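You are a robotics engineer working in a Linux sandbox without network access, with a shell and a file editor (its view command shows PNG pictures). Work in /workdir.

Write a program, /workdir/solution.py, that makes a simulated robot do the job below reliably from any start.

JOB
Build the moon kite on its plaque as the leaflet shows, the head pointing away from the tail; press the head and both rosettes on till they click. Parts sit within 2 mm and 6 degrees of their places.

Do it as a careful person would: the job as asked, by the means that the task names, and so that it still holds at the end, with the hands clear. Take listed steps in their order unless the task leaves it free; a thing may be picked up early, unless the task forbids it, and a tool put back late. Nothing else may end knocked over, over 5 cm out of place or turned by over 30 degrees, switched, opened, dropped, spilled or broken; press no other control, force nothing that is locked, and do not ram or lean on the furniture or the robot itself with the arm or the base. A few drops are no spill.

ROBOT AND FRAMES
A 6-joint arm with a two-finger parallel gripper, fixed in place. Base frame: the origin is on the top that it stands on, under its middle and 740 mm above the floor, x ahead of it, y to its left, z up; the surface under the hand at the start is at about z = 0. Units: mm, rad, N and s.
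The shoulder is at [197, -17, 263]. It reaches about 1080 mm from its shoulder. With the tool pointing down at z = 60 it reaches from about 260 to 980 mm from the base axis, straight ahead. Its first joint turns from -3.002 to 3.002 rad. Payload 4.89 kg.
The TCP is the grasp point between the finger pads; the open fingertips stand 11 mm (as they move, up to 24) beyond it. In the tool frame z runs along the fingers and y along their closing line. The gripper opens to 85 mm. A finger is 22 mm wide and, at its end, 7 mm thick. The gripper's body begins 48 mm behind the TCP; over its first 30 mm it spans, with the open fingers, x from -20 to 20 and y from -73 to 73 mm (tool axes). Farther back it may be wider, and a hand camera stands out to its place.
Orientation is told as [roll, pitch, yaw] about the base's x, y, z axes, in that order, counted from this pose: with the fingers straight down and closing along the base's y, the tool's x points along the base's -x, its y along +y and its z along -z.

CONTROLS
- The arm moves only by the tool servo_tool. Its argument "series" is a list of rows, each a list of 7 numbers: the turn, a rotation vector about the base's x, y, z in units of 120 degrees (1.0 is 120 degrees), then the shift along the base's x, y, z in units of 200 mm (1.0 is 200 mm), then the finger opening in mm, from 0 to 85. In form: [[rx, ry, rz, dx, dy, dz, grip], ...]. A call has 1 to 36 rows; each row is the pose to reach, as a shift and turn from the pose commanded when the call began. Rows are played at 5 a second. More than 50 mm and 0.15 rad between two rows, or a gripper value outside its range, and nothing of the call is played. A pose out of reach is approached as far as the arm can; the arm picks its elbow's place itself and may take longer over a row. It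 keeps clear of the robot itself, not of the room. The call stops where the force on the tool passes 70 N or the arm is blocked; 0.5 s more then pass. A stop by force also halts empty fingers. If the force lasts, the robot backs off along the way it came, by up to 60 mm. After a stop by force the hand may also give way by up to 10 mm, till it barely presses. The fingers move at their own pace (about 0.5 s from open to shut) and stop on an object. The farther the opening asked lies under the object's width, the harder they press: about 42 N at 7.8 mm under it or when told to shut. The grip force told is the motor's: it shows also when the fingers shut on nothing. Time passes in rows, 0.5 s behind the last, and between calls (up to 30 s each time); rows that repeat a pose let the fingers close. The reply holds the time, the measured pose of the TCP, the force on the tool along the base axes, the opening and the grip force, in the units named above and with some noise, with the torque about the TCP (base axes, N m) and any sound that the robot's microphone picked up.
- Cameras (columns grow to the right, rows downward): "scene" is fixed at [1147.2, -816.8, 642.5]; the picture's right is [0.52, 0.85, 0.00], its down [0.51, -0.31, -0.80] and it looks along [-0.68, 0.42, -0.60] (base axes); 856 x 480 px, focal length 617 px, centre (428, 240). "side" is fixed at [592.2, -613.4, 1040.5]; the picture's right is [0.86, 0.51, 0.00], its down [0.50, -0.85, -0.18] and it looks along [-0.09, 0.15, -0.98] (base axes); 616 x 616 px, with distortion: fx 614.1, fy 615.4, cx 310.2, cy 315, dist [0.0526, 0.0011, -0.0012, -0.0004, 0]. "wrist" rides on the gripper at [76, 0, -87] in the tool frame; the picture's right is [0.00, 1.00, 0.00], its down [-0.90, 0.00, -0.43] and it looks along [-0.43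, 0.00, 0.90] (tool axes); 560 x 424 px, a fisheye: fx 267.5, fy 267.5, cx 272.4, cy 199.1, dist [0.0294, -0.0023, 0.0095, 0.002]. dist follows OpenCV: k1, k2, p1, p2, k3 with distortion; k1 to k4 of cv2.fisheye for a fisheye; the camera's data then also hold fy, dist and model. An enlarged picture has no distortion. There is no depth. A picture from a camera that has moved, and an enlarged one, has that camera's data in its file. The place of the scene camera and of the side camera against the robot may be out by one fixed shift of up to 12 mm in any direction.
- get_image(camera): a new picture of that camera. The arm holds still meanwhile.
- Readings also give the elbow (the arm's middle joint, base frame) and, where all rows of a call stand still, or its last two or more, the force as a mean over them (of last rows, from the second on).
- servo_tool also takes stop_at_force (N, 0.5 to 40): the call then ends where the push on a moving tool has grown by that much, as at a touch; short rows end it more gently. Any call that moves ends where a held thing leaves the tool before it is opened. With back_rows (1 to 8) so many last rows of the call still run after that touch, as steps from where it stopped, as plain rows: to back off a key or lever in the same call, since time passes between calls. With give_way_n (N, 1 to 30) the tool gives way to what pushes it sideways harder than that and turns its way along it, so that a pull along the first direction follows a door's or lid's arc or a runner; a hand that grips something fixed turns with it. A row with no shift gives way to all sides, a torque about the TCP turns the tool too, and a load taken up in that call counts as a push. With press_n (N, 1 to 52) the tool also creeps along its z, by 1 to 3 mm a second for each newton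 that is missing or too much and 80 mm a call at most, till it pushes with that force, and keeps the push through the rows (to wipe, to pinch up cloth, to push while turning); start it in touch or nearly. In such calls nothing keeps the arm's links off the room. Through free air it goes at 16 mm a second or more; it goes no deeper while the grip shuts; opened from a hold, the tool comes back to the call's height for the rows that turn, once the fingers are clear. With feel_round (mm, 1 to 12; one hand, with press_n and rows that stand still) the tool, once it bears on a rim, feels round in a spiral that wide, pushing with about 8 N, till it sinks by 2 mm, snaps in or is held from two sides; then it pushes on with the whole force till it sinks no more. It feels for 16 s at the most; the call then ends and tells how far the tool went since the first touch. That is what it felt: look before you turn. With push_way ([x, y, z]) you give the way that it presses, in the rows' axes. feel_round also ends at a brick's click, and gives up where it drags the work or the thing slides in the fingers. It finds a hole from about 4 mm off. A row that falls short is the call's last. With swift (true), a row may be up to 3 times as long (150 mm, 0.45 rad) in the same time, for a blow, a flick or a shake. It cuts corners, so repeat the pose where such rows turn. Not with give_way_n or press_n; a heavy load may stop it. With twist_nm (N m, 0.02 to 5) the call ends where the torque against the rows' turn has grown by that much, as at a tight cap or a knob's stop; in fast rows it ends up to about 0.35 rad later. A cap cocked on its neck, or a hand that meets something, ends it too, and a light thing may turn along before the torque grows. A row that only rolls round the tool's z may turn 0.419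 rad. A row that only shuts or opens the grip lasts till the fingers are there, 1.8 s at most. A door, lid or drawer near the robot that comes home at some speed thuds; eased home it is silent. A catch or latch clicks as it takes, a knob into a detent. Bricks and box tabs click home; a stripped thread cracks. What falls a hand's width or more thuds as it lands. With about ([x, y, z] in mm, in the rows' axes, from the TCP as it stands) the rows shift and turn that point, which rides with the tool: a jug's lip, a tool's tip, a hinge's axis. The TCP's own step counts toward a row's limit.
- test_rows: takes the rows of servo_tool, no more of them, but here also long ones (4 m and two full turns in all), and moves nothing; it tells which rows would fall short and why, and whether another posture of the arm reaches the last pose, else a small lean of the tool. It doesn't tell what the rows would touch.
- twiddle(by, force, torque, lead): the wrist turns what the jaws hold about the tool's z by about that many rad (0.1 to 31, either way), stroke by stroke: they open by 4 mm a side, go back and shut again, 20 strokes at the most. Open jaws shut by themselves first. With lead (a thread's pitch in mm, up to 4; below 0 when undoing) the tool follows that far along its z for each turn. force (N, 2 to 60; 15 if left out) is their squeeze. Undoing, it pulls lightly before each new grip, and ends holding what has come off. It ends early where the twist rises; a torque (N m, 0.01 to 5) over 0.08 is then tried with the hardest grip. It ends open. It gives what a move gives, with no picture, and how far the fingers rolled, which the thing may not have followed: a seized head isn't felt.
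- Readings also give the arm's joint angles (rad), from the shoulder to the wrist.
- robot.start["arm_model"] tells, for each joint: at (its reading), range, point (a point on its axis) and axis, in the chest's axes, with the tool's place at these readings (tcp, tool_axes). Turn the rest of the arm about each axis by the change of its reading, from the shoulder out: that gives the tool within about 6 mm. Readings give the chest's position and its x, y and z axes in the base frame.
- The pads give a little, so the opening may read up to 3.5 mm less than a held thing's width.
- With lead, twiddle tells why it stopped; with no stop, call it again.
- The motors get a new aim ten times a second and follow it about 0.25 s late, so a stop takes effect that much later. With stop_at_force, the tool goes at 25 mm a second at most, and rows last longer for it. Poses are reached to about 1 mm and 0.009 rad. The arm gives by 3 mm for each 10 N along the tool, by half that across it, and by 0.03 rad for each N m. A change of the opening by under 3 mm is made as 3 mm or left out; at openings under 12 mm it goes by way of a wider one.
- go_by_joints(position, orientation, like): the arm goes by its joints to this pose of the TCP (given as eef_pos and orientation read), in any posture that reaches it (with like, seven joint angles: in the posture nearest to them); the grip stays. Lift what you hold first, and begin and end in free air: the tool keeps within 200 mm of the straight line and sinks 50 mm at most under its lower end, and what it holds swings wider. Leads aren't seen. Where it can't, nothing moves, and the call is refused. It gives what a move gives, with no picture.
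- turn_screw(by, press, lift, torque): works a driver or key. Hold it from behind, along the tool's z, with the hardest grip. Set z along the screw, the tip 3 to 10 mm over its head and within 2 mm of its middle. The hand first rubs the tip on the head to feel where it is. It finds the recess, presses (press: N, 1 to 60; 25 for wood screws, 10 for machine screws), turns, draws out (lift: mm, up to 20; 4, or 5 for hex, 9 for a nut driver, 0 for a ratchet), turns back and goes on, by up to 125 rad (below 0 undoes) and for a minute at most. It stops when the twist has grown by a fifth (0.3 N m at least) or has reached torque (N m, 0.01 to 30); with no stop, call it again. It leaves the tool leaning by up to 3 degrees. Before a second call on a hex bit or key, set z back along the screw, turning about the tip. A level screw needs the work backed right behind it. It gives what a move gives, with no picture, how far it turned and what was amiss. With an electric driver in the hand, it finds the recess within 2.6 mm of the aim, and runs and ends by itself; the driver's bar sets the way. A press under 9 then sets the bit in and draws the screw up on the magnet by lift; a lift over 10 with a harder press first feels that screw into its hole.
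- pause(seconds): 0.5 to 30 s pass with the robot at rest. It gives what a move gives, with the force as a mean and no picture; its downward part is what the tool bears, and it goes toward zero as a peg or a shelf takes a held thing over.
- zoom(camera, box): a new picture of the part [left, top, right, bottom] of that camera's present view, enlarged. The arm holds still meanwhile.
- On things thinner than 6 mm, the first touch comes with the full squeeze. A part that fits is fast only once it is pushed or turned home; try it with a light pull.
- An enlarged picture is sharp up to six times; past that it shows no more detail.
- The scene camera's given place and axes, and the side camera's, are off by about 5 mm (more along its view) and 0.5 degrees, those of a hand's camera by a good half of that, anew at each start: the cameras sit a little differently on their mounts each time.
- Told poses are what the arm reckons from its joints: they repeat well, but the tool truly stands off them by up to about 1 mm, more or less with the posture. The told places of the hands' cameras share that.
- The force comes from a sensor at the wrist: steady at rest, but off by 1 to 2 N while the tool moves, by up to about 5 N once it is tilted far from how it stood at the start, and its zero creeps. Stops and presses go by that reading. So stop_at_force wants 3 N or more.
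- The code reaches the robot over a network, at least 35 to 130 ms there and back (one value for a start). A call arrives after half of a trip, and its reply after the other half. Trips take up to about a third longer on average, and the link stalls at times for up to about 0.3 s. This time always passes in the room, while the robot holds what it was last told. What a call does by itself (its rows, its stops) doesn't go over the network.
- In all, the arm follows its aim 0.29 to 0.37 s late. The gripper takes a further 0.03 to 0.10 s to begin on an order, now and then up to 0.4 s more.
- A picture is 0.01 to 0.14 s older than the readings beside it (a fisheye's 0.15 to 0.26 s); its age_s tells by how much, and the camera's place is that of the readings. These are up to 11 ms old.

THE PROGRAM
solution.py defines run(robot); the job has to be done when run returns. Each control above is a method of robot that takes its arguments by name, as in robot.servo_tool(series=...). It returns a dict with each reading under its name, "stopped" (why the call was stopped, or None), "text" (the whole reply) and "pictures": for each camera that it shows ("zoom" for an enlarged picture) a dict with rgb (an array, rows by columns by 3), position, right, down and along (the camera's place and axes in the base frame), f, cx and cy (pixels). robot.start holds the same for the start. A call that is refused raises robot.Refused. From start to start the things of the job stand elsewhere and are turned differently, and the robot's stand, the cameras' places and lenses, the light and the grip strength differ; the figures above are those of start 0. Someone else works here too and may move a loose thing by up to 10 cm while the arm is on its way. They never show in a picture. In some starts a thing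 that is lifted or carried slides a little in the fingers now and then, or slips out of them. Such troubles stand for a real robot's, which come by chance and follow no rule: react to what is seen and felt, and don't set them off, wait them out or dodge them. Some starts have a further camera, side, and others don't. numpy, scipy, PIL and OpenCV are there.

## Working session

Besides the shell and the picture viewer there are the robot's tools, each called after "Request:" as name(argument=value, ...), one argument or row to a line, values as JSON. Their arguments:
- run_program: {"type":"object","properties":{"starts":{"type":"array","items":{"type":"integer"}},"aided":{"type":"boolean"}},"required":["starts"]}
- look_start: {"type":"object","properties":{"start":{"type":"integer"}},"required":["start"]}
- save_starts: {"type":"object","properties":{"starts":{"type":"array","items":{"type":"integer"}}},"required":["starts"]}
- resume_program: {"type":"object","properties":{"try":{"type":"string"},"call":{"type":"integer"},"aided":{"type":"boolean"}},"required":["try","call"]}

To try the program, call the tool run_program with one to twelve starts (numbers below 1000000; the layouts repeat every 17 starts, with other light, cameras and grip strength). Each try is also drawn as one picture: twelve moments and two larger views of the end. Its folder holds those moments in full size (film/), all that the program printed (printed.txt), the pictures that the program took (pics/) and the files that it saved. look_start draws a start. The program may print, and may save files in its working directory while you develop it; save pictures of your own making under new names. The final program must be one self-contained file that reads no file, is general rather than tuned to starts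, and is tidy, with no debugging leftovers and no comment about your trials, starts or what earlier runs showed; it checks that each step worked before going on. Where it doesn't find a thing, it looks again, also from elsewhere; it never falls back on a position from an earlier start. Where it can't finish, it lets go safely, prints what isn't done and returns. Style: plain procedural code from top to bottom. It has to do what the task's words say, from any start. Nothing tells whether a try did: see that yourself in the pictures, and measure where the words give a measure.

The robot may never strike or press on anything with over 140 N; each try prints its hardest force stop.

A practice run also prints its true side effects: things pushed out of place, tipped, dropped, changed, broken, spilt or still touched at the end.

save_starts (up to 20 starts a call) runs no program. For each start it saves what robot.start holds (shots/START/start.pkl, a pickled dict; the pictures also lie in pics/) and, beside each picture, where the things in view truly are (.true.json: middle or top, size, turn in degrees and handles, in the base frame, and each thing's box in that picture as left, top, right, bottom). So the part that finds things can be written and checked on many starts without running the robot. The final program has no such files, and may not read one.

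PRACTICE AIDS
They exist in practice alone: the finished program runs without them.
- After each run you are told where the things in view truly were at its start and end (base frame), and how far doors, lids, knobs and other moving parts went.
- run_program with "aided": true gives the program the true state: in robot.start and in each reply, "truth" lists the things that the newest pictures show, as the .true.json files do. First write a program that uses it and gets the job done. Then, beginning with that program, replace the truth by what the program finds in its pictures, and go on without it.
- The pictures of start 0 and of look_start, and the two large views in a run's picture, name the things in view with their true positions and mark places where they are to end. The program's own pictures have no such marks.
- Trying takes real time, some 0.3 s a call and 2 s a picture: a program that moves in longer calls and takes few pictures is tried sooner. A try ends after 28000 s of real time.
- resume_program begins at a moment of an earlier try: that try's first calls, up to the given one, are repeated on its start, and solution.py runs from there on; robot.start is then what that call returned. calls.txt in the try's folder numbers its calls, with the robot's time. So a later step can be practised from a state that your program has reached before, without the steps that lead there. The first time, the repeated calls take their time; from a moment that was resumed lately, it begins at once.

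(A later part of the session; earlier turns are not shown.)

```bash
cd /workdir; sed -n 520,1020p dev/kite.py
```

```text
    """Points of the leaning sheet whose foot has its middle at x, y."""
    back = up * np.cos(LEAFLET_LEAN)
    return np.stack(np.broadcast_arrays(x + across * np.cos(yaw) - back * np.sin(yaw),
                                        y + across * np.sin(yaw) + back * np.cos(yaw), up * np.sin(LEAFLET_LEAN)), -1)


def find_leaflet(views, plaque):
    """The pose of the leaflet's sheet (x across, y up along it), found by its pictures; or None."""
    middles = np.array(LEAFLET_PICTURES, float)
    inner = [(-24, -16), (24, -20), (-22, 20), (26, 14)]
    outer = [(-46, 0), (46, 0), (-10, -40), (10, -42)]
    marks = np.vstack([middles + offset for offset in inner + outer])
    signs = np.repeat([1.0] * len(inner) + [-1.0] * len(outer), len(middles))
    inks = []
    for view in views:
        ink = (np.ptp(view["rgb"], axis=2) > 0.15 * view["rgb"].max(2)) & (view["rgb"].max(2) > 0.2)
        inks.append(ink.astype(np.float32))

    def best_of(places, blur):
        points = leaflet_points(*places.T[:, :, None], *marks.T)
        score = 0
        for view, ink in zip(views, inks):
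            columns, rows = np.moveaxis(project(view, points), -1, 0)
            score = score + map_coordinates(cv2.GaussianBlur(ink, (0, 0), blur), [rows, columns], order=1)
        score = score @ signs / (len(views) * len(marks) / 2)
        return score.max(), places[score.argmax()]

    coarse = []
    for yaw in np.radians(np.arange(0, 360, 5)):
        across, away = (grid.ravel() for grid in np.meshgrid(np.arange(-200, 201, 16), np.arange(125, 330, 14)))
        feet = carry(pose(plaque[:3, 3], yaw), np.c_[across, away, 0 * away])
        coarse.append(best_of(np.c_[feet[:, :2], np.full(len(feet), yaw)], 3.0))
    score, place = max(coarse, key=lambda item: item[0])
    lattice = np.stack(np.meshgrid(*[np.arange(-4, 5)] * 3), -1).reshape(-1, 3)
    for steps in ((4, 4, 0.02), (1.5, 1.5, 0.006)):
        score, place = best_of(place + lattice * steps, 2.5)
    return pose((place[0], place[1], 0), place[2], roll=LEAFLET_LEAN) if score > 0.12 else None


# ---------------------------------------------------------------- the arm

def fingertip(opening):
    """How far the fingertips stand beyond the TCP."""
    return float(np.interp(opening, [0, 16, 28, 40, 55, 70, 85], [24.0, 24.4, 23.9, 22.6, 20.2, 16.4, 11.2]))


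def heading(hand):
    """The first joint's angle for this pose of the hand."""
    x, y, _ = carry(hand, HAND_LENGTH * UP) - FIRST_AXIS
    return np.arctan2(y, x) - np.arcsin(min(WRIST_OFFSET / np.hypot(x, y), 1.0))


def arm_balls(hand):
    """Centres and radii of balls that fill the arm at this pose, and how far it is from its limits."""
    turn = heading(hand)
    ahead, left = np.array([np.cos(turn), np.sin(turn), 0]), np.array([-np.sin(turn), np.cos(turn), 0])
    wrist = carry(hand, HAND_LENGTH * UP)
    knuckle = wrist - WRIST_LINK * unit(np.cross(left, hand[:3, 2]))
    out, up = (knuckle - FIRST_AXIS) @ ahead, knuckle[2] - FIRST_AXIS[2]
    span = np.hypot(out, up)
    last_joint = abs(wrap(turn - yaw_of(hand)))
    slack = min(span - 150, UPPER_ARM + FOREARM - 8 - span, knuckle[2] - 120, 200 * (3.0 - last_joint))
    bend = np.arccos(np.clip((UPPER_ARM ** 2 + span ** 2 - FOREARM ** 2) / (2 * UPPER_ARM * span), -1, 1))
    rise = np.arctan2(up, out) + bend
    along, across = np.cos(rise) * ahead + np.sin(rise) * UP, np.sin(rise) * ahead - np.cos(rise) * UP
    elbow = FIRST_AXIS + UPPER_ARM * along
    ring = arc(0, 0, 1, 0, 360)[::2]
    links = [(FIRST_AXIS + 190 * left + 54 * ring @ [along, across], 15),
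             (FIRST_AXIS + 180 * left + np.clip(78 * ring, -55, 55) @ [along, across], 15),
             (FIRST_AXIS + 160 * left + np.clip(78 * ring, -55, 55) @ [along, across], 15),
             (np.linspace(FIRST_AXIS, elbow, 18) + 138 * left, 56),
             (FIRST_AXIS + np.outer([100, 120, 140], left), 70),
             (np.linspace(elbow, knuckle - WRIST_OFFSET * left, 12), 50),
             (np.linspace(knuckle - (WRIST_OFFSET + 20) * left, knuckle, 6), 50),
             (np.linspace(knuckle + 0.2 * (knuckle - wrist), wrist, 6), 50),
             (np.linspace(carry(hand, 90 * UP), carry(hand, (HAND_LENGTH + 20) * UP), 7), 48),
             (carry(hand, [(0, 0, 0), (0, 30, 10), (0, -30, 10), (0, 50, 55), (0, -50, 55)]), 28),
             (carry(hand, [(-78, 0, 100)]), 32)]
    return np.vstack([centres for centres, _ in links]), np.concatenate([[r] * len(c) for c, r in links]), slack


def gap_to_box(centres, radii, frame, low, high):
    local = carry(np.linalg.inv(frame), centres)
    return (np.linalg.norm(local - np.clip(local, low, high), axis=1) - radii).min()


def clearance(job, hand, kite=False):
    """How far the arm at this pose is from the leaflet and from its own limits; if asked, from the kite too."""
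    centres, radii, gap = arm_balls(hand)
    if job["leaflet"] is not None:
        half, height = LEAFLET_SIZE[0] / 2, LEAFLET_SIZE[1]
        gap = min(gap, gap_to_box(centres, radii + job["margin"], job["leaflet"], (-half, 0, 0), (half, height, 0)))
    if kite:
        gap = min(gap, gap_to_box(centres, radii, job["plaque"], (-105, -105, 0), (105, 105, 35)))
    return gap


def clearance_down_to(job, hand):
    """The clearance of the arm as it comes down to this pose."""
    return min(clearance(job, hand), clearance(job, raised(hand, 70)))


def tightness(gap):
    """A cost for the arm's clearance."""
    return 2 * max(0, 18 - gap) + 10 * max(0, 6 - gap) if gap > -3 else np.inf


def path(start, goal, hold, stride):
    """Poses along which what the hand holds goes straight, turning the way that the last joint allows."""
    hold = np.eye(4) if hold is None else hold
    first, last = (np.r_[frame[:3, 3], tilt_of(frame), yaw_of(frame)] for frame in (start @ hold, goal @ hold))
    turn = np.diff([heading(hand) + wrap(yaw_of(hand) - heading(hand)) for hand in (start, goal)])[0]
    change = last - first
    change[6] = turn + wrap(change[6] - turn)
    rows = int(np.ceil(max(np.linalg.norm(change[:3]) / stride, np.linalg.norm(change[3:]) / 0.12, 1)))
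    strides = np.r_[0.5, np.ones(rows - 1), 0.5] if rows > 2 else np.ones(rows)
    way = first + np.outer(np.cumsum(strides) / strides.sum(), change)
    return [twist(values[:6]) @ pose(yaw=values[6]) @ np.linalg.inv(hold) for values in way]


def route_clearance(job, stations, hold):
    hands = [hand for start, goal in zip(stations, stations[1:]) for hand in path(start, goal, hold, 40)]
    return min(clearance(job, hand) for hand in hands)


def measured(reply):
    roll, pitch, yaw = reply["orientation"]
    return pose(reply["eef_pos"], yaw, pitch, roll)


def play(job, poses, openings=None, **options):
    """Plays poses as one call, and keeps track of the commanded pose and of what was heard."""
    origin, rows = job["hand"], []
    for hand, opening in zip(poses, openings or [job["opening"]] * len(poses)):
        turn = Rotation.from_matrix(hand[:3, :3] @ origin[:3, :3].T).as_rotvec()
        rows.append([float(value) for value in (*turn / np.radians(120), *(hand - origin)[:3, 3] / 200, opening)])
    reply = job["reply"] = job["robot"].servo_tool(series=rows, **options)
    job["clicked"] |= any(sound in str(reply.get("heard")) for sound in ("snap", "click"))
    job["hand"] = poses[-1]
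    astray = untwist(between(poses[-1], measured(reply)))
    free = np.linalg.norm(reply["ft_force"]) < 3
    if reply["stopped"] or (free and np.linalg.norm(astray[:3]) > 4):
        job["hand"], job["readings"] = measured(reply), 1
    elif free and len(poses) > 2 and np.allclose(poses[-1], poses[-3]):
        job["readings"] += 1
        job["hand"] = poses[-1] @ twist(astray / job["readings"])
    return reply


def move(job, goal, stride=45.0, settle=0, **options):
    """Moves straight to goal, easing in and out. False if the arm was stopped on its way.

    A blocked arm goes back, and keeps farther from the leaflet from then on."""
    start = job["hand"]
    poses = path(start, goal, job["hold"], stride) + [goal] * settle
    while poses:
        count = 36 if len(poses) <= 22 + settle else 20
        stopped = play(job, poses[:count], **options)["stopped"]
        if stopped and "blocked" in stopped:
            play(job, path(job["hand"], start, job["hold"], 20)[:6])
            job["margin"] += 12
            if job["margin"] > 30:
                raise Trouble("the arm is blocked")
        if stopped:
            return False
        poses = poses[count:]
    return True


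def set_fingers(job, opening):
    """Opens the fingers, or shuts them gently step by step. Gives their width."""
    opening = float(np.clip(opening, 0, 85))
    openings = list(np.arange(job["opening"] - 4, max(opening + 6, 12), -4)) + [opening] * 3
    job["opening"] = opening
    return play(job, [job["hand"]] * len(openings), openings)["grip_width"]


def at_height(hand, z):
    return raised(hand, z - hand[2, 3])


def travel(job, goal, settle=2):
    """Takes the hand to goal: straight if that is clear, or else by way of the plaque or over the leaflet."""
    start, low = job["hand"], CARRY_Z + 30
    first, last = (at_height(hand, max(hand[2, 3], low)) for hand in (start, goal))
    routes = [[first, last]]
    if job["plaque"] is not None:
        routes.append([first, *(over_plaque(job, hand[2, 3], yaw_of(hand)) for hand in (first, last)), last])
    routes.append([first, *(at_height(hand, max(hand[2, 3], SURVEY_Z)) for hand in (first, last)), last])
    enough = min(15, clearance(job, first) - 1, clearance(job, last) - 1)
    route = max(routes, key=lambda stations: min(enough, route_clearance(job, stations, job["hold"])))
    for station in route:
        if not any(np.allclose(station, other, atol=0.01) for other in (job["hand"], goal)) and not move(job, station):
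            return False
    return move(job, goal, settle=settle)


def over_plaque(job, z, yaw=None):
    """The upright hand over the plaque's middle, turned as little as the joints allow."""
    hand = pose((*job["plaque"][:2, 3], z))
    turn = np.clip(wrap((yaw_of(job["hand"]) if yaw is None else yaw) - heading(hand)), -2.8, 2.8)
    return hand @ pose(yaw=heading(hand) + turn)


# ---------------------------------------------------------------- looking round

def survey(job, centre):
    """Looks all round from high over centre, and through the fixed cameras."""
    views, way = [], np.sign(wrap(heading(job["hand"]) - yaw_of(job["hand"])))
    for turn in sorted((-1.3, 0.7, 2.5), key=lambda turn: turn * way):
        hand = pose((centre[0], centre[1], SURVEY_Z))
        travel(job, hand @ pose(yaw=heading(hand) + turn))
        views.append(take(job, "wrist"))
    job["survey"] = views + [take(job, camera) for camera in job["fixed_cameras"]]
    job["emptied"] = []


def lookouts(job):
    """Places, clear of the leaflet, from which the hand camera sees all that the arm can reach."""
    hands = [pose((*FIRST_AXIS[:2], SURVEY_Z), turn) @ pose((560, 0, 0)) for turn in (-0.6, -1.2, 0.0, 0.7)]
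    return [hand[:2, 3] for hand in hands
            if job["leaflet"] is None or route_clearance(job, [over_plaque(job, SURVEY_Z), hand], None) > 20]


def measure_plaque(job):
    """Measures the plaque from three sides, calibrating the hand camera on it. False if it is not there."""
    high = look_at(job, job["kite"], job["plaque"], 80)
    score, guess = match(high, job["kite"], job["plaque"][:2, 3], 0, 130)
    if score < 0.45:
        return False
    job["plaque"] = fit(high, job["kite"], guess, ON_TABLE, 6)[0]
    job["leaflet"] = find_leaflet(job["survey"][:3], job["plaque"])
    views = [high]
    for side in (1.0, -1.0):
        yaw = heading(job["hand"]) + side * np.sign(wrap(yaw_of(high["hand"]) - heading(job["hand"])))
        travel(job, over_plaque(job, 150, yaw) @ pose((0, 45 * side, 0)))
        views.append(look_at(job, job["kite"], job["plaque"], 10))
    if not calibrate(job, views):
        job["mount_error"] = np.eye(4)
        return False
    for view in job["survey"][:3]:
        view["pose"] = view["told"] @ job["mount_error"]
    job["leaflet"] = find_leaflet(job["survey"][:3], job["plaque"])
    return True


def find_plaque(job):
    """Looks for the plaque through the fixed cameras, then from the lookouts, and measures it."""
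    move(job, at_height(job["hand"], max(SURVEY_Z, job["hand"][2, 3])))
    job["survey"] = [take(job, camera) for camera in job["fixed_cameras"]]
    for lookout in [None] + lookouts(job):
        if lookout is not None:
            survey(job, lookout)
        found = [hit for view in job["survey"] for hit in spot(view, job["kite"], 0, FIRST_AXIS, 1000) if hit[0] > 0.4]
        if found:
            job["plaque"] = max(found, key=lambda hit: hit[0])[1]
            survey(job, job["plaque"][:2, 3])
            if measure_plaque(job):
                return
    raise Trouble("the plaque was not found")


def support(view, thing, where):
    """How many edge points are seen at this pose, along or across the thing, whichever are fewer."""
    facing = np.abs(find_edges(view, thing, where, 0.6)[1] @ where[:3, :3])
    return min((facing[:, 0] > facing[:, 1]).sum(), (facing[:, 0] < facing[:, 1]).sum())


def track_plaque(job, search=False):
    """Measures the plaque from where the hand is; with search, also if it has been moved. False if it is not seen."""
    view, kite, guess = take(job, "wrist"), job["kite"], levelled(job["plaque"], 0)
    fits = [fit(view, kite, guess, ON_TABLE, 3)[0]]
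    if search:
        guess = match(view, kite, guess[:2, 3], 0, 130, yaw_of(guess) + np.radians(np.arange(-46, 47, 2)))[1]
        fits.append(fit(view, kite, guess, ON_TABLE, 7)[0])
    where = max(fits, key=lambda each: support(view, kite, each))
    if support(view, kite, where) < (75 if job["done"] else 45):
        return False
    job["plaque"] = where
    return True


def locate_plaque(job):
    """Measures the plaque from well above it."""
    for z in (150, 210, 270, SURVEY_Z):
        travel(job, over_plaque(job, z), settle=3)
        if track_plaque(job, search=True):
            return
    raise Trouble("the plaque was lost from sight")


def is_taken(job, view, part, where):
    """Whether a match shows a picture on the leaflet or a part that is already on the kite."""
    eye, point = view["pose"][:3, 3], where[:3, 3]
    if job["leaflet"] is not None:
        near, far = carry(np.linalg.inv(job["leaflet"]), [eye, point])
        across, up, _ = near + (far - near) * near[2] / (near[2] - far[2])
        if near[2] * far[2] < 0 and abs(across) < LEAFLET_SIZE[0] / 2 and 0 < up < LEAFLET_SIZE[1]:
            return True
    placed = [(job["plaque"] @ other["seat"])[:3, 3] for other in job["done"] if other["name"] == part["name"]]
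    return any(np.linalg.norm(np.cross(place - eye, unit(point - eye))) < 15 for place in placed)


def sightings(job, part):
    """Where two or more views of the last survey show this part, the surest place first."""
    z = part["height"] + (0 if part["clicks"] else RACK_Z)
    found = [(score * (1.0 if "hand" in view else 0.7), where) for view in job["survey"]
             for score, where in spot(view, part, z, job["plaque"][:2, 3], 650)
             if score > 0.22 and not is_taken(job, view, part, where)]
    found.sort(key=lambda hit: -hit[0])
    emptied = [where for name, where in job["emptied"] if name == part["name"]]
    places = []
    while found:
        first = found[0][1]
        scores = [score for score, where in found if apart(where, first) < 25]
        if len(scores) > 1 and all(apart(first, other) > 20 for other in emptied):
            places.append((sum(scores), first))
        found = [(score, where) for score, where in found if apart(where, first) >= 25]
    return [where for _, where in sorted(places, key=lambda place: -place[0])]


def face_up(view, part, where):
    """Whether the part's print shows at this pose."""
    points, _, sought = find_edges(view, {"edges": part["edges"][:1]}, where, 0.6)
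    return len(points) > 0.3 * sought


def measure_part(job, view, part, near, half):
    """The pose of a loose part within half of near, in a view from close by; None if it is not there face up."""
    best = (None, 0.45)
    for z in np.r_[near[2, 3], part["height"] + np.array([0, 18, 30, 42])]:
        for score, guess in spot(view, part, z, near[:2, 3], half + np.abs(part["outline"]).max()):
            if score > 0.3 and not is_taken(job, view, part, guess):
                where, share = fit(view, part, guess, ANY_WAY, 3 if part["clicks"] else 6)
                if face_up(view, part, where):
                    best = max(best, (where, share - apart(where, near) / 1000), key=lambda item: item[1])
        if best[1] > 0.6:
            break
    return best[0]


# ---------------------------------------------------------------- picking up

def room_round(views, centre, half, z, ground, own=None, speck=3):
    """A function that gives the distance of points from whatever lies on the ground, bar the thing with own points."""
    grid = plan_grid(centre, half, z, 1.0)
    clutter = np.ones(grid.shape[:2], bool)
    for view in views:
        pixels = project(view, grid)
        colours = cv2.GaussianBlur(colours_at(view, pixels), (0, 0), 1.0)
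        clutter &= ~painted(colours, ground, 0.5)
        if own is not None:
            mask = np.zeros(view["rgb"].shape[:2], np.float32)
            cv2.fillConvexPoly(mask, cv2.convexHull(project(view, own).astype(np.int32)), 1.0)
            clutter &= colours_at({"rgb": mask}, pixels) == 0
    clutter = cv2.morphologyEx(clutter.astype(np.uint8), cv2.MORPH_OPEN, np.ones((speck, speck), np.uint8))
    distance = cv2.distanceTransform(1 - clutter, cv2.DIST_L2, 5)

    def room(points):
        return map_coordinates(distance, (points[:, :2] - centre[:2] + half).T[::-1], order=1, mode="nearest")
    return room


def room_for_fingers(view, outline, where, height):
    """The room round a part with this outline and height, on the table or on the plaque's board."""
    own = np.vstack([np.c_[1.15 * outline, np.full(len(outline), z)] for z in (1, -height)])
    ground = "walnut" if where[2, 3] > height + 12 else "grey"
    return room_round([view], where[:2, 3], 60, where[2, 3] - height / 2, ground, carry(where, own))


def crowding(room, hand, width):
    """A cost for what is in the way of the open fingers."""
    across = width / 2 + np.array([1, 6, 11, 15])
    x, y = np.meshgrid(np.linspace(-11, 11, 7), np.r_[across, -across])
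    gaps = room(carry(hand, np.c_[x.ravel(), y.ravel(), np.full(x.size, -fingertip(width))]))
    return 2 * max(0, 8 - gaps.min()) + 100 * (gaps < 1).mean()


def relief(job):
    """A function that gives the height of the plaque, and of what is on it, under points."""
    heights = np.max([top * filled([outline], 401, 1.0) for top, outline in job["kite"]["solids"]], axis=0)

    def height(points):
        return map_coordinates(heights, carry(np.linalg.inv(job["plaque"]), points)[:, 1::-1].T + 200, order=0)
    return height


def overlap(height, tips, width, opening):
    """How deep the kite or the table reaches into fingers that shut from opening to width at this pose of the tips."""
    points = []
    for thickness, above in FINGER:
        across = np.linspace(width / 2, opening / 2 + thickness + 1, 7)
        grid = np.meshgrid(np.linspace(-12.5, 12.5, 9), np.r_[across, -across], above)
        points.append(np.stack(grid, -1).reshape(-1, 3))
    points = carry(tips, np.vstack(points))
    return (height(points) - points[:, 2]).max()


def misses_like(job, hand):
    """How often the fingers have lately missed at a pose like this one."""
    return sum(np.linalg.norm(carry(hand, -20 * UP) - carry(other, -20 * UP)) < 9
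               and abs(np.sin(yaw_of(hand) - yaw_of(other))) < 0.4 for other in job["missed"])


def grip_pose(part, where, grip, lean):
    """The hand's pose for a grip on the part at where, with this lean about the closing line."""
    x, y, turn, width = grip
    corner = 10 * abs(np.sin(lean))
    depth = min(11.0 if part["clicks"] else 6.5 + corner, max(carry(where, (x, y, 0))[2], 6) - 0.8)
    return where @ pose((x, y, 0), turn, lean) @ pose((0, 0, fingertip(width) - (depth - corner) / np.cos(lean)))


def seat_pose(job, part, where):
    """Where the part is to end; one that fits several ways round is turned from where as little as may be."""
    return turned_like(part, job["plaque"] @ part["seat"], where)


def round_leaflet(job, where):
    """For a pose beside the leaflet, a list of the station off the leaflet's front corner; else an empty one."""
    if job["leaflet"] is None:
        return []
    foot = levelled(job["leaflet"], 0)
    across, behind, _ = carry(np.linalg.inv(foot), where[:3, 3])
    aside = abs(across) - LEAFLET_SIZE[0] / 2
    shift = foot[:3, :3] @ (np.sign(across) * max(0, 65 - aside), -70 - behind, 0)
    return [pose(shift) @ where] if aside > 0 and behind > -50 else []


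def carry_route(job, part, where, place):
    """Poses that take a part over a place, high enough to pass the pegs; wide turns are made over the plaque."""
    z = CARRY_Z + part["height"]
    first, last = at_height(where, max(z, where[2, 3])), at_height(place, z)
    turning = []
    if abs(wrap(yaw_of(place) - yaw_of(where))) > 0.5:
        turning = [pose((*job["plaque"][:2, 3], z), yaw_of(each)) for each in (where, place)]
    return [first, *round_leaflet(job, first), *turning, *round_leaflet(job, last), last]


def plan_grip(job, part, where, view=None):
    """The grip that keeps the arm in reach and clear of things, from here to the kite; or None.

    Given a view of the part, the fingers keep clear of what lies round it, too.
    Gives the hand's pose in the part's frame, the width and the opening."""
    height, plans = relief(job), []
    room = room_for_fingers(view, part["outline"], where, part["height"]) if view and part["clicks"] else None
    leans = np.radians([0, -8, 8, -15, 15] + ([-22, 22, -30, 30, -38, 38] if part["clicks"] else []))
    for grip, lean, (gap, cost) in itertools.product(part["grips"], leans, [(5 if part["clicks"] else 7, 0), (3, 15)]):
        hand, width = grip_pose(part, where, grip, lean), grip[3]
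        cost += 40 * abs(lean) + 2 * abs(wrap(yaw_of(hand) - heading(hand) - 0.3)) + 0.7 * width
        cost += 40 + 0.7 * abs(grip[0]) if grip[0] else 0
        if view:
            short = overlap(height, hand @ pose((0, 0, -fingertip(width))), width, width + 2 * gap)
            cost += 50 * max(0, short - 1.5) + 80 * misses_like(job, hand)
            cost += crowding(room, hand, width) if room else 0
        plans.append((cost, (between(where, hand), width, width + 2 * gap)))
    place = seat_pose(job, part, where)
    route = [where, *carry_route(job, part, where, place), place]

    def surcharge(plan):
        gap = clearance_down_to(job, where @ plan[0])
        if tightness(gap) < np.inf:
            gap = min(gap, route_clearance(job, [each @ plan[0] for each in route], np.linalg.inv(plan[0])))
        return tightness(gap)
    return cheapest(plans, surcharge)


def examine(job, part, where):
    """Looks for the part near where, from ever closer. Gives its pose and the grip for it, or None."""
    view = None
    for close in (False, True, True, True, True):
        plan = plan_grip(job, part, where, view)
        if plan is None:
            return None
        hand = where @ plan[0]
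        job["opening"] = plan[2] if close else 85.0
        if not close or apart(hand, job["hand"]) > 6 or abs(wrap(yaw_of(hand) - yaw_of(job["hand"]))) > 0.3:
            travel(job, raised(hand, max(32 if close else 70, CARRY_Z + 30 - hand[2, 3])))
        if close:
            move(job, raised(hand, 32), settle=3)
        for margin in (12 if close else 45, 110):
            view = look_at(job, part, where, margin)
            seen = measure_part(job, view, part, where, margin + 10)
            if seen is not None:
                break
        else:
            return None
        seen = turned_like(part, levelled(seen, seen[2, 3]) if seen[2, 2] > np.cos(0.04) else seen, where)
        shift, where = untwist(between(where, seen)), seen
        if close and np.linalg.norm(shift[:3]) < 6 and np.linalg.norm(shift[3:]) < 0.15:
            return where, plan
    return None


def grasp(job, where, plan):
    """Grips the part that lies at where. False if the fingers missed it."""
    hand, width = where @ plan[0], plan[1]
    move(job, hand @ pose((0, 0, 24)))
    if not move(job, hand, stride=4, stop_at_force=5):
        move(job, job["hand"] @ pose((0, 0, fingertip(width) - fingertip(job["opening"]) + 0.5)))
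    if job["hand"][2, 3] - hand[2, 3] < 5 and abs(set_fingers(job, width - 12) - width) < 4:
        job["hold"], job["missed"] = between(measured(job["reply"]), where), []
```

```bash
cd /workdir; sed -n 1020,1520p dev/kite.py
```

```text
        job["hold"], job["missed"] = between(measured(job["reply"]), where), []
        return True
    job["missed"].append(hand)
    set_fingers(job, plan[2])
    move(job, raised(job["hand"], 50))
    return False


def slide_clear(job, part, rim, ways):
    """Slides a hemmed-in part, under the tips of the shut fingers, to where it can be gripped. False if it was left.

    The rim is points round its top; the ways are frames on its top, each with the width there."""
    height = relief(job)

    def cost(shift):
        depths = sorted(overlap(height, pose(shift) @ frame, width, width + 6) for frame, width in ways)
        barred = [(height(rim + share * shift) > rim[:, 2] - part["height"] + 2.5).mean() for share in (0.5, 1)]
        return (np.maximum(depths[:len(ways) // 4 + 1], -part["height"]).mean() + 50 * sum(barred) + 6 * (barred[1] > 0)
                + 0.03 * np.linalg.norm(shift))

    def snugness(tips):
        return max(overlap(height, tips, 0, 0), -3) + np.linalg.norm(tips[:3, 3] - rim.mean(0)) / 30

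    shift = min(plan_grid((0, 0), 24, 0, 3).reshape(-1, 3), key=cost)
    frames = [pose(frame[:3, 3] + ahead * unit(shift), yaw_of(frame) + turn)
              for frame, _ in ways for ahead in (0, 3) for turn in (0, np.pi)]
    hands = [raised(tips, fingertip(0)) for tips in sorted(frames, key=snugness)]
    hand = next((hand for hand in hands if min(clearance(job, hand), clearance(job, pose(shift) @ hand)) > 8), None)
    if hand is None or not shift.any():
        return False
    job["opening"] = 0.0
    travel(job, raised(hand, 25))
    if not move(job, raised(hand, -4), stride=4, stop_at_force=4):
        move(job, raised(job["hand"], -1.5), settle=1)
        move(job, pose(shift) @ job["hand"], stride=2, settle=2)
    move(job, raised(job["hand"], 40), stride=15)
    return True


def free_part(job, part, where, plan):
    """Slides the part clear if it is tucked under another, or the fingers have no room beside it. True if it did."""
    height, (grip, width, opening) = relief(job), plan
    rim = carry(where, edge(part["outline"], 0, None)["points"])
    short = overlap(height, where @ grip @ pose((0, 0, -fingertip(width))), width, opening)
    ways = [(where @ pose((x, y, 0), turn), width) for x, y, turn, width in part["grips"][::2]]
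    return (short > 3 or (height(rim) > rim[:, 2] + 3).mean() > 0.01) and slide_clear(job, part, rim, ways)


def take_up(job, part, where):
    """Grips and lifts the part, if it lies face up near where. Gives where it lay, or None."""
    job["missed"] = []
    for attempt in range(7):
        found = examine(job, part, where) if len(job["missed"]) < (2 if part["clicks"] else 4) else None
        if found is None:
            break
        where, plan = found
        if attempt in (0, 1, 3, 5) and free_part(job, part, where, plan):
            continue
        if grasp(job, where, plan):
            move(job, raised(job["hand"], max(CARRY_Z + part["height"] - where[2, 3], 25)), stride=15)
            job["emptied"].append((part["name"], where))
            return where
    return None


def fetch(job, part, hints):
    """Finds the part, first at the hinted places, and lifts it. Gives where it lay."""
    for centre in [None, job["plaque"][:2, 3], job["plaque"][:2, 3]] + lookouts(job):
        if centre is not None:
            survey(job, centre)
        places = sightings(job, part)[:3] + hints if centre is not None else hints + sightings(job, part)[:3]
        for where in places:
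            lay = take_up(job, part, where)
            if lay is not None:
                return lay
        for where in places if part["clicks"] and centre is not None else []:
            where = put_right(job, part, where)
            lay = None if where is None else take_up(job, part, where)
            if lay is not None:
                return lay
    raise Trouble(f"the {part['name']} was not found, or could not be gripped")


# ---------------------------------------------------------------- righting a small part that has fallen

def camera_over(job, point):
    """Takes the hand camera straight over a point, turning as little as may be. False if there is no room."""
    hands = [pose((point[0], point[1], 130), yaw_of(job["hand"]) + turn) @ pose(job["mount"][:3, 3] * [-1, -1, 0])
             for turn in np.radians([0, 45, -45, 90, -90, 135, -135, 180])]
    hand = max(hands, key=lambda hand: min(clearance(job, hand), 25))
    return clearance(job, hand) > 8 and travel(job, hand)


def look_down(job, part, near):
    """Looks at the part from straight above, however it lies. Gives the view, its middle and its points; or None."""
    paint, middle = part["pattern"][0][0], near[:3, 3]
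    for half, step in ((130, 1.5), (40, 0.7)):
        if not camera_over(job, middle):
            return None
        z = relief(job)(middle[None])[0] + part["height"]
        view = take(job, "wrist") if half > 40 else look_at(job, part, pose((middle[0], middle[1], z)), 25)
        found = [points for points, area in patches(view, paint, z, middle, half, step)
                 if 0.3 < area / area_of(part["outline"]) < 1.8 and not is_taken(job, view, part, pose(points.mean(0)))]
        if not found:
            return None
        points = min(found, key=lambda each: np.linalg.norm(each.mean(0) - middle))
        middle = points.mean(0)
    return view, pose(middle), (points - middle)[:, :2]


def shows_print(view, where):
    return any(patches(view, "yellow", where[2, 3], where[:2, 3], 30, 0.7))


def pinches(where, points):
    """The ways to pinch a patch of points between opposite sides: a frame at the fingertips, and the width."""
    found = []
    for turn in np.radians(np.arange(0, 360, 6)):
        x, y = (points @ pose(yaw=turn)[:2, :2]).T
        sides = [x[np.abs(y - end) < 1.2] for end in (y.min(), y.max())]
        first, last = max(side.min() for side in sides), min(side.max() for side in sides)
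        if first < last:
            found.append((where @ pose(yaw=turn) @ pose(((first + last) / 2, (y.min() + y.max()) / 2, 0)), np.ptp(y)))
    return found


def plan_pinch(job, room, ways, lean, lowest):
    """Of these ways to pinch, the one that goes deepest, has most room and is unlike the missed ones.

    Gives the hand's pose, the width and the opening; or None."""
    height, plans = relief(job), []
    for (frame, width), aside, gap in itertools.product(ways, (0, -3, 3, -6, 6), (6.5, 3)):
        tips = frame @ pose((aside, 0, 0))
        floor = max(overlap(height, at_height(tips, 0), width, width + 2 * gap), height(tips[None, :3, 3])[0])
        hand = at_height(tips, floor + lowest) @ pose(pitch=lean) @ pose((0, 0, fingertip(width)))
        cost = 10 * floor + 2 * abs(aside) - 4 * gap + 0.3 * width + min(40, crowding(room, hand, width))
        cost += 40 * (misses_like(job, hand) > 0) + abs(wrap(yaw_of(hand) - heading(hand)))
        plans.append((cost, (hand, width, width + 2 * gap)))
    return cheapest(plans, lambda plan: tightness(clearance_down_to(job, plan[0]) - 4))


def pinch(job, hand, width, opening):
    """Pinches what lies between the fingers at this pose, or as deep as they get, and lifts it. False at a miss."""
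    job["opening"] = opening
    travel(job, raised(hand, 60))
    move(job, hand @ pose((0, 0, 25)), settle=2)
    if not move(job, hand, stride=4, stop_at_force=4):
        move(job, raised(job["hand"], 2))
    if abs(set_fingers(job, min(width, 24) - 14) - width) < 8 and holding(job):
        job["hold"], job["missed"] = pose((0, 0, -fingertip(width))), []
    else:
        job["missed"].append(hand)
        set_fingers(job, opening)
    move(job, at_height(job["hand"], CARRY_Z + 45), stride=15)
    return job["hold"] is not None


def way_to_lean(job, table, place, tilt):
    """How the hand is best turned to be tilted over a place: the arm's clearance and the turned frame."""
    frames = [pose(place[:3, 3], heading(place) + turn) for turn in np.radians([0, -45, 45, -90, 90, -135, 135])]
    gaps = [min(40, clearance(job, raised(frame, 25)), clearance(job, frame @ tilt @ pose((0, 0, 40)), kite=True),
                table(carry(frame @ tilt, [(0, 0, 110)]))[0] - 15) for frame in frames]
    return max(gaps), frames[np.argmax(gaps)]


def bare_place(job, table):
    """A place on the bare table beside the plaque where the hand has room to lean; or None."""
    middle, tilts = job["plaque"][:3, 3], (pose(pitch=STROKE[1]), pose(roll=ROLL), pose(roll=-ROLL))
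    points = plan_grid(middle, 320, 0, 20).reshape(-1, 3)
    points = points[table(points) > 50]
    if job["leaflet"] is not None:
        points = points[carry(np.linalg.inv(job["leaflet"]), points)[:, 2] > 120]
    costs = np.linalg.norm(points - middle, axis=1) / 4 - np.minimum(table(points), 90)

    def surcharge(place):
        gap = min(way_to_lean(job, table, place, tilt)[0] for tilt in tilts)
        if gap > 5:
            gap = min(gap, route_clearance(job, [over_plaque(job, 110, yaw_of(place)), raised(place, 110)], None))
        return 8 * max(0, 22 - gap) if gap > 5 else np.inf
    return cheapest(zip(costs, [pose(point, heading(pose(point))) for point in points]), surcharge)


def lay_down(job, place, tilt):
    """Carries what is pinched to a place, tilts it, lowers it till it touches and lets go. Gives where it was left."""
    low = raised(place, 40)
    for frame in (*round_leaflet(job, held(job)), at_height(place, held(job)[2, 3]), low, low @ tilt):
        if holding(job):
            move(job, hand_for(job, frame), stride=25)
    if holding(job) and move(job, hand_for(job, raised(place, -2) @ tilt), stride=4, stop_at_force=4):
        raise Trouble("the table was not felt")
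    left, job["hold"] = held(job), None
    move(job, raised(job["hand"], 1))
    set_fingers(job, job["reply"]["grip_width"] + 8)
    move(job, job["hand"] @ pose((0, 0, 35)), stride=8)
    move(job, raised(job["hand"], 60))
    return left


def printed_side(job, part, frame):
    """The way that the print faces of a part that lies on its side across this frame's y."""
    hands = [raised(frame, 80) @ pose(yaw=turn) for turn in (-np.pi / 2, np.pi / 2)]
    travel(job, max(hands, key=lambda hand: clearance(job, hand)))
    view = look_at(job, part, frame, 20)
    return (view["pose"] - frame)[:3, 3] * (1 if shows_print(view, frame) else -1)


def put_right(job, part, near):
    """Takes a small part that has fallen to a bare place and turns it face up there. Gives where it is, or None.

    One that lies face down is tipped on its side; one on its side is tipped on its back."""
    table = room_round(job["survey"][:3], job["plaque"][:2, 3], 420, 0, "grey", speck=9)
    place, hemmed, job["missed"] = bare_place(job, table), False, []
    for _ in range(10):
        seen = look_down(job, part, near) if place is not None and len(job["missed"]) < 4 else None
        if seen is None:
            return None
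        view, near, points = seen
        ways, lean, lowest, tilt, facing = pinches(near, points), 0.0, 1.5, pose(), None
        if hemmed and slide_clear(job, part, carry(near, np.c_[points, 0 * points[:, 0]]), ways[:len(ways) // 2]):
            hemmed = False
            continue
        widths = [width for _, width in ways]
        if apart(near, place) < 45 and min(widths) < 20:
            ways, lowest = [way for way in ways if way[1] < min(widths) + 1.5], 14.0
            facing = printed_side(job, part, ways[0][0])
        elif apart(near, place) < 45:
            if shows_print(view, near):
                return near
            ways, lowest = [way for way in ways if way[1] > max(widths) - 1.5], 6.5
            lean, tilt = STROKE[0], pose(pitch=STROKE[1])
        plan = plan_pinch(job, room_for_fingers(view, points, near, part["height"]), ways, lean, lowest)
        if plan is None:
            return None
        if facing is not None:
            tilt = pose(roll=ROLL * np.sign(plan[0][:3, 1] @ facing))
        hemmed = not pinch(job, *plan)
        if not hemmed:
            near = lay_down(job, way_to_lean(job, table, place, tilt)[1], tilt)
    return None


# ---------------------------------------------------------------- putting on

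def holding(job):
    return job["reply"]["grip_width"] > job["opening"] + 2.5


def push(job):
    return job["reply"]["ft_force"][2]


def held(job):
    return job["hand"] @ job["hold"]


def hand_for(job, where):
    """The hand's pose that brings the held part to this pose."""
    return where @ np.linalg.inv(job["hold"])


def see_in_hand(job, part):
    """Measures the held part, which may have slid. False if it is not seen."""
    view, hold = look_at(job, part, held(job), 8), job["hold"]
    where, share = fit(view, part, view["hand"] @ hold, ANY_WAY, 3)
    for tilt in (0, 0.15, -0.15, 0.3, -0.3):
        if share > 0.5:
            break
        guess = view["hand"] @ pose(hold[:3, 3], pitch=tilt) @ pose(-hold[:3, 3]) @ hold
        yaws = yaw_of(guess) + np.radians(np.arange(-30, 31, 2))
        level = turned_like(part, match(view, part, guess[:2, 3], guess[2, 3], 20, yaws)[1], guess)
        guess = level @ between(levelled(guess, guess[2, 3]), guess)
        where, share = max((where, share), fit(view, part, guess, ANY_WAY, 6), key=lambda item: item[1])
    if share > 0.35:
        job["hold"] = between(view["hand"], where)
    return share > 0.35


def off_seat(job, part, where=None):
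    """The shift and turn from its place of the part at where, or else in the hand."""
    where = measured(job["reply"]) @ job["hold"] if where is None else where
    return untwist(between(seat_pose(job, part, where), where))


def carry_to(job, part, place):
    """Carries the held part over a place. False if it slipped out."""
    for station in carry_route(job, part, held(job), place):
        if holding(job) and not np.allclose(station, held(job), atol=0.02):
            move(job, hand_for(job, station), stride=25)
    return holding(job)


def line_up(job, part):
    """Brings the held part just over its pegs. False if that failed."""
    hover = part["peg"] + 4 + part["height"] - part["seat"][2, 3]
    located = False
    for _ in range(6):
        error = off_seat(job, part)
        if np.linalg.norm(error[:2]) > 8 or abs(error[5]) > 0.1:
            if not carry_to(job, part, seat_pose(job, part, held(job))):
                return False
        move(job, hand_for(job, raised(seat_pose(job, part, held(job)), hover)), stride=10, settle=3)
        if not holding(job):
            return False
        if not track_plaque(job) and not located:
            locate_plaque(job)
            located = True
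            continue
        if not see_in_hand(job, part):
            return False
        error = off_seat(job, part)
        if np.linalg.norm(error[:2]) < 2 and np.linalg.norm(error[3:]) < 0.04:
            return True
    return False


def let_go(job):
    job["hold"] = None
    set_fingers(job, job["reply"]["grip_width"] + 12)
    move(job, raised(job["hand"], 30), stride=15)


def set_down(job, part, place):
    """Lays the held part down where it was taken from."""
    if carry_to(job, part, place):
        move(job, hand_for(job, place), stride=5, stop_at_force=4)
    let_go(job)


def press(job, limit, floor):
    """Pushes down ever harder till a click, the force's limit or the hand's lowest height, then eases off.

    False if nothing bore the push."""
    for _ in range(14):
        if job["clicked"] or push(job) > limit - 2 or job["reply"]["eef_pos"][2] < floor:
            break
        if not move(job, raised(job["hand"], -np.clip(0.3 * (limit - push(job)), 0.8, 2.5)), stride=1.3, settle=2):
            break
    borne = push(job) > 8
    move(job, at_height(job["hand"], job["reply"]["eef_pos"][2]), stride=4, settle=1)
    return borne


def press_held(job, part, error):
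    """Presses the held part on its peg. False if it has not gone far enough on to be let go."""
    if abs(error[5]) > 0.02 and not job["clicked"]:
        move(job, hand_for(job, held(job) @ pose(yaw=-error[5])), settle=2)
    borne = press(job, 28, job["reply"]["eef_pos"][2] - error[2] - 1.5)
    return job["clicked"] or (borne and see_in_hand(job, part) and off_seat(job, part)[2] < 7)


def put_on(job, part):
    """Lets the held part down on its pegs and lets go; one that clicks is pressed. False if that failed."""
    for nudge in [(0, 0), (0, 0), (0.8, 0), (-0.8, 0), (0, 0.8), (0, -0.8)]:
        if not line_up(job, part):
            return False
        goal = pose((*nudge, 0)) @ hand_for(job, seat_pose(job, part, held(job)))
        start = at_height(goal, job["hand"][2, 3])
        move(job, start, settle=1)
        job["clicked"] = False
        move(job, raised(goal, -0.5), stride=2.5, settle=2, stop_at_force=8)
        if not holding(job):
            return False
        on = job["clicked"] and part["clicks"]
        if not on and see_in_hand(job, part):
            error = off_seat(job, part)
            if np.linalg.norm(error[:2]) < 2 and np.linalg.norm(error[3:]) < 0.1:
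                on = press_held(job, part, error) if part["clicks"] else error[2] < 4.5
        if on:
            let_go(job)
            return True
        move(job, start, stride=5)
    return False


def inspect(job, part):
    """Looks at the part's place from above. Gives the pose of the part there, or None."""
    job["opening"] = 85.0
    for again in (False, True):
        above = (job["plaque"] @ part["seat"])[:3, 3] + 75 * UP
        travel(job, pose(above, yaw_of(over_plaque(job, 0))), settle=3)
        if track_plaque(job) or again:
            break
        locate_plaque(job)
    place = job["plaque"] @ part["seat"]
    where, share = fit(look_at(job, part, place, 10), part, place, ANY_WAY, 4)
    return where if share > 0.35 else None


def in_place(job, part, where, high=2.2, turn=0.08):
    """Whether the part, seen at where, is level on its pegs, no higher and no more turned than this."""
    if where is None:
        return False
    error = off_seat(job, part, where)
    aside, tilt = np.linalg.norm(error[:2]), np.linalg.norm(error[3:5])
    return aside < 3 and tilt < 0.09 and error[2] < high and abs(error[5]) < turn


def press_home(job, part):
    """Presses on the part with the tips of the shut fingers."""
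    hand = pose((job["plaque"] @ part["seat"])[:3, 3] + fingertip(0) * UP, yaw_of(job["hand"]))
    job["opening"] = 0.0
    move(job, raised(hand, 16), settle=4)
    move(job, hand, stride=3, stop_at_force=8)
    press(job, 56, hand[2, 3] - 3)
    move(job, raised(job["hand"], 25), stride=15)


def straighten(job, part, where):
    """Turns a part that is fast on its peg to its proper heading."""
    place = job["plaque"] @ part["seat"]
    where = pose(place[:3, 3], yaw_of(where))
    plan = plan_grip(job, part, where)
    if plan is not None:
        job["opening"] = plan[2]
        travel(job, raised(where @ plan[0], 32))
        if grasp(job, where, plan):
            move(job, hand_for(job, place), settle=3)
            let_go(job)


def make_fast(job, part, where):
    """Presses a part that stands on its peg till it clicks, and turns it straight. Gives its pose, or None."""
    for _ in range(2):
        if not job["clicked"] and in_place(job, part, where, high=8, turn=0.6):
            press_home(job, part)
            where = inspect(job, part)
    for _ in range(3):
        if in_place(job, part, where, turn=0.6) and not in_place(job, part, where):
            straighten(job, part, where)
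            where = inspect(job, part)
    return where


def do_step(job, part, hints):
    """Fetches a part and puts it on, anew if it is dropped or does not sit right. True if that went smoothly."""
    for attempt in range(TRIES):
        lay = fetch(job, part, hints)
        try:
            on = put_on(job, part)
        except (Trouble, job["robot"].Refused):
            set_down(job, part, lay)
            raise
        if on:
            where = make_fast(job, part, inspect(job, part)) if part["clicks"] else inspect(job, part)
            if in_place(job, part, where):
                return attempt == 0
            if part["clicks"] and job["clicked"]:
                print(f"The {part['name']} clicked, but was not seen to sit right.")
                return False
            hints = [job["plaque"] @ part["seat"] if where is None else where]
        elif holding(job):
            set_down(job, part, lay)
            hints = [lay]
        else:
            hints = [levelled(held(job), min(held(job)[2, 3], 30))]
            job["hold"] = None
    raise Trouble(f"the {part['name']} did not go on")


def count_done(job, parts):
    job["done"], job["kite"] = parts, functools.reduce(with_part, parts, make_plaque())


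def build(job, parts):
    """Takes the steps in their order. A mishap with the wing may have unseated the tail, which lies loose till then."""
    for part in parts:
        smooth = do_step(job, part, [])
        count_done(job, job["done"] + [part])
        tail = parts[0]
        if part["name"] == "wing" and not smooth and not in_place(job, tail, inspect(job, tail)):
            count_done(job, [part])
            do_step(job, tail, [job["plaque"] @ tail["seat"]])
            count_done(job, [tail, part])


def withdraw(job):
    """Lays down what the hand still holds, and lifts the hand clear."""
    if job["hold"] is not None:
        move(job, at_height(job["hand"], fingertip(0)), stride=5, stop_at_force=4)
        let_go(job)
    move(job, at_height(job["hand"], max(job["hand"][2, 3], 200)))


def run(robot):
    hand, parts = measured(robot.start), make_parts()
    job = {"robot": robot, "reply": robot.start, "hand": hand, "readings": 5, "opening": 85.0, "hold": None,
           "mount": between(hand, camera_pose(robot.start["pictures"]["wrist"])), "mount_error": np.eye(4),
           "fixed_cameras": [camera for camera in robot.start["pictures"] if camera != "wrist"], "white": {},
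           "kite": make_plaque(), "plaque": None, "leaflet": None, "margin": 0.0, "survey": [], "done": [],
           "emptied": [], "missed": [], "clicked": False}
    try:
        find_plaque(job)
        build(job, parts)
        print("The kite is built.")
    except (Trouble, robot.Refused) as trouble:
        missing = [part["name"] for part in parts if not any(part is other for other in job["done"])]
        print(f"Stopped: {trouble}. Not on the kite: {', '.join(missing)}.")
    try:
        withdraw(job)
    except (Trouble, robot.Refused) as trouble:
        print(f"The hand was not lifted clear: {trouble}.")
```

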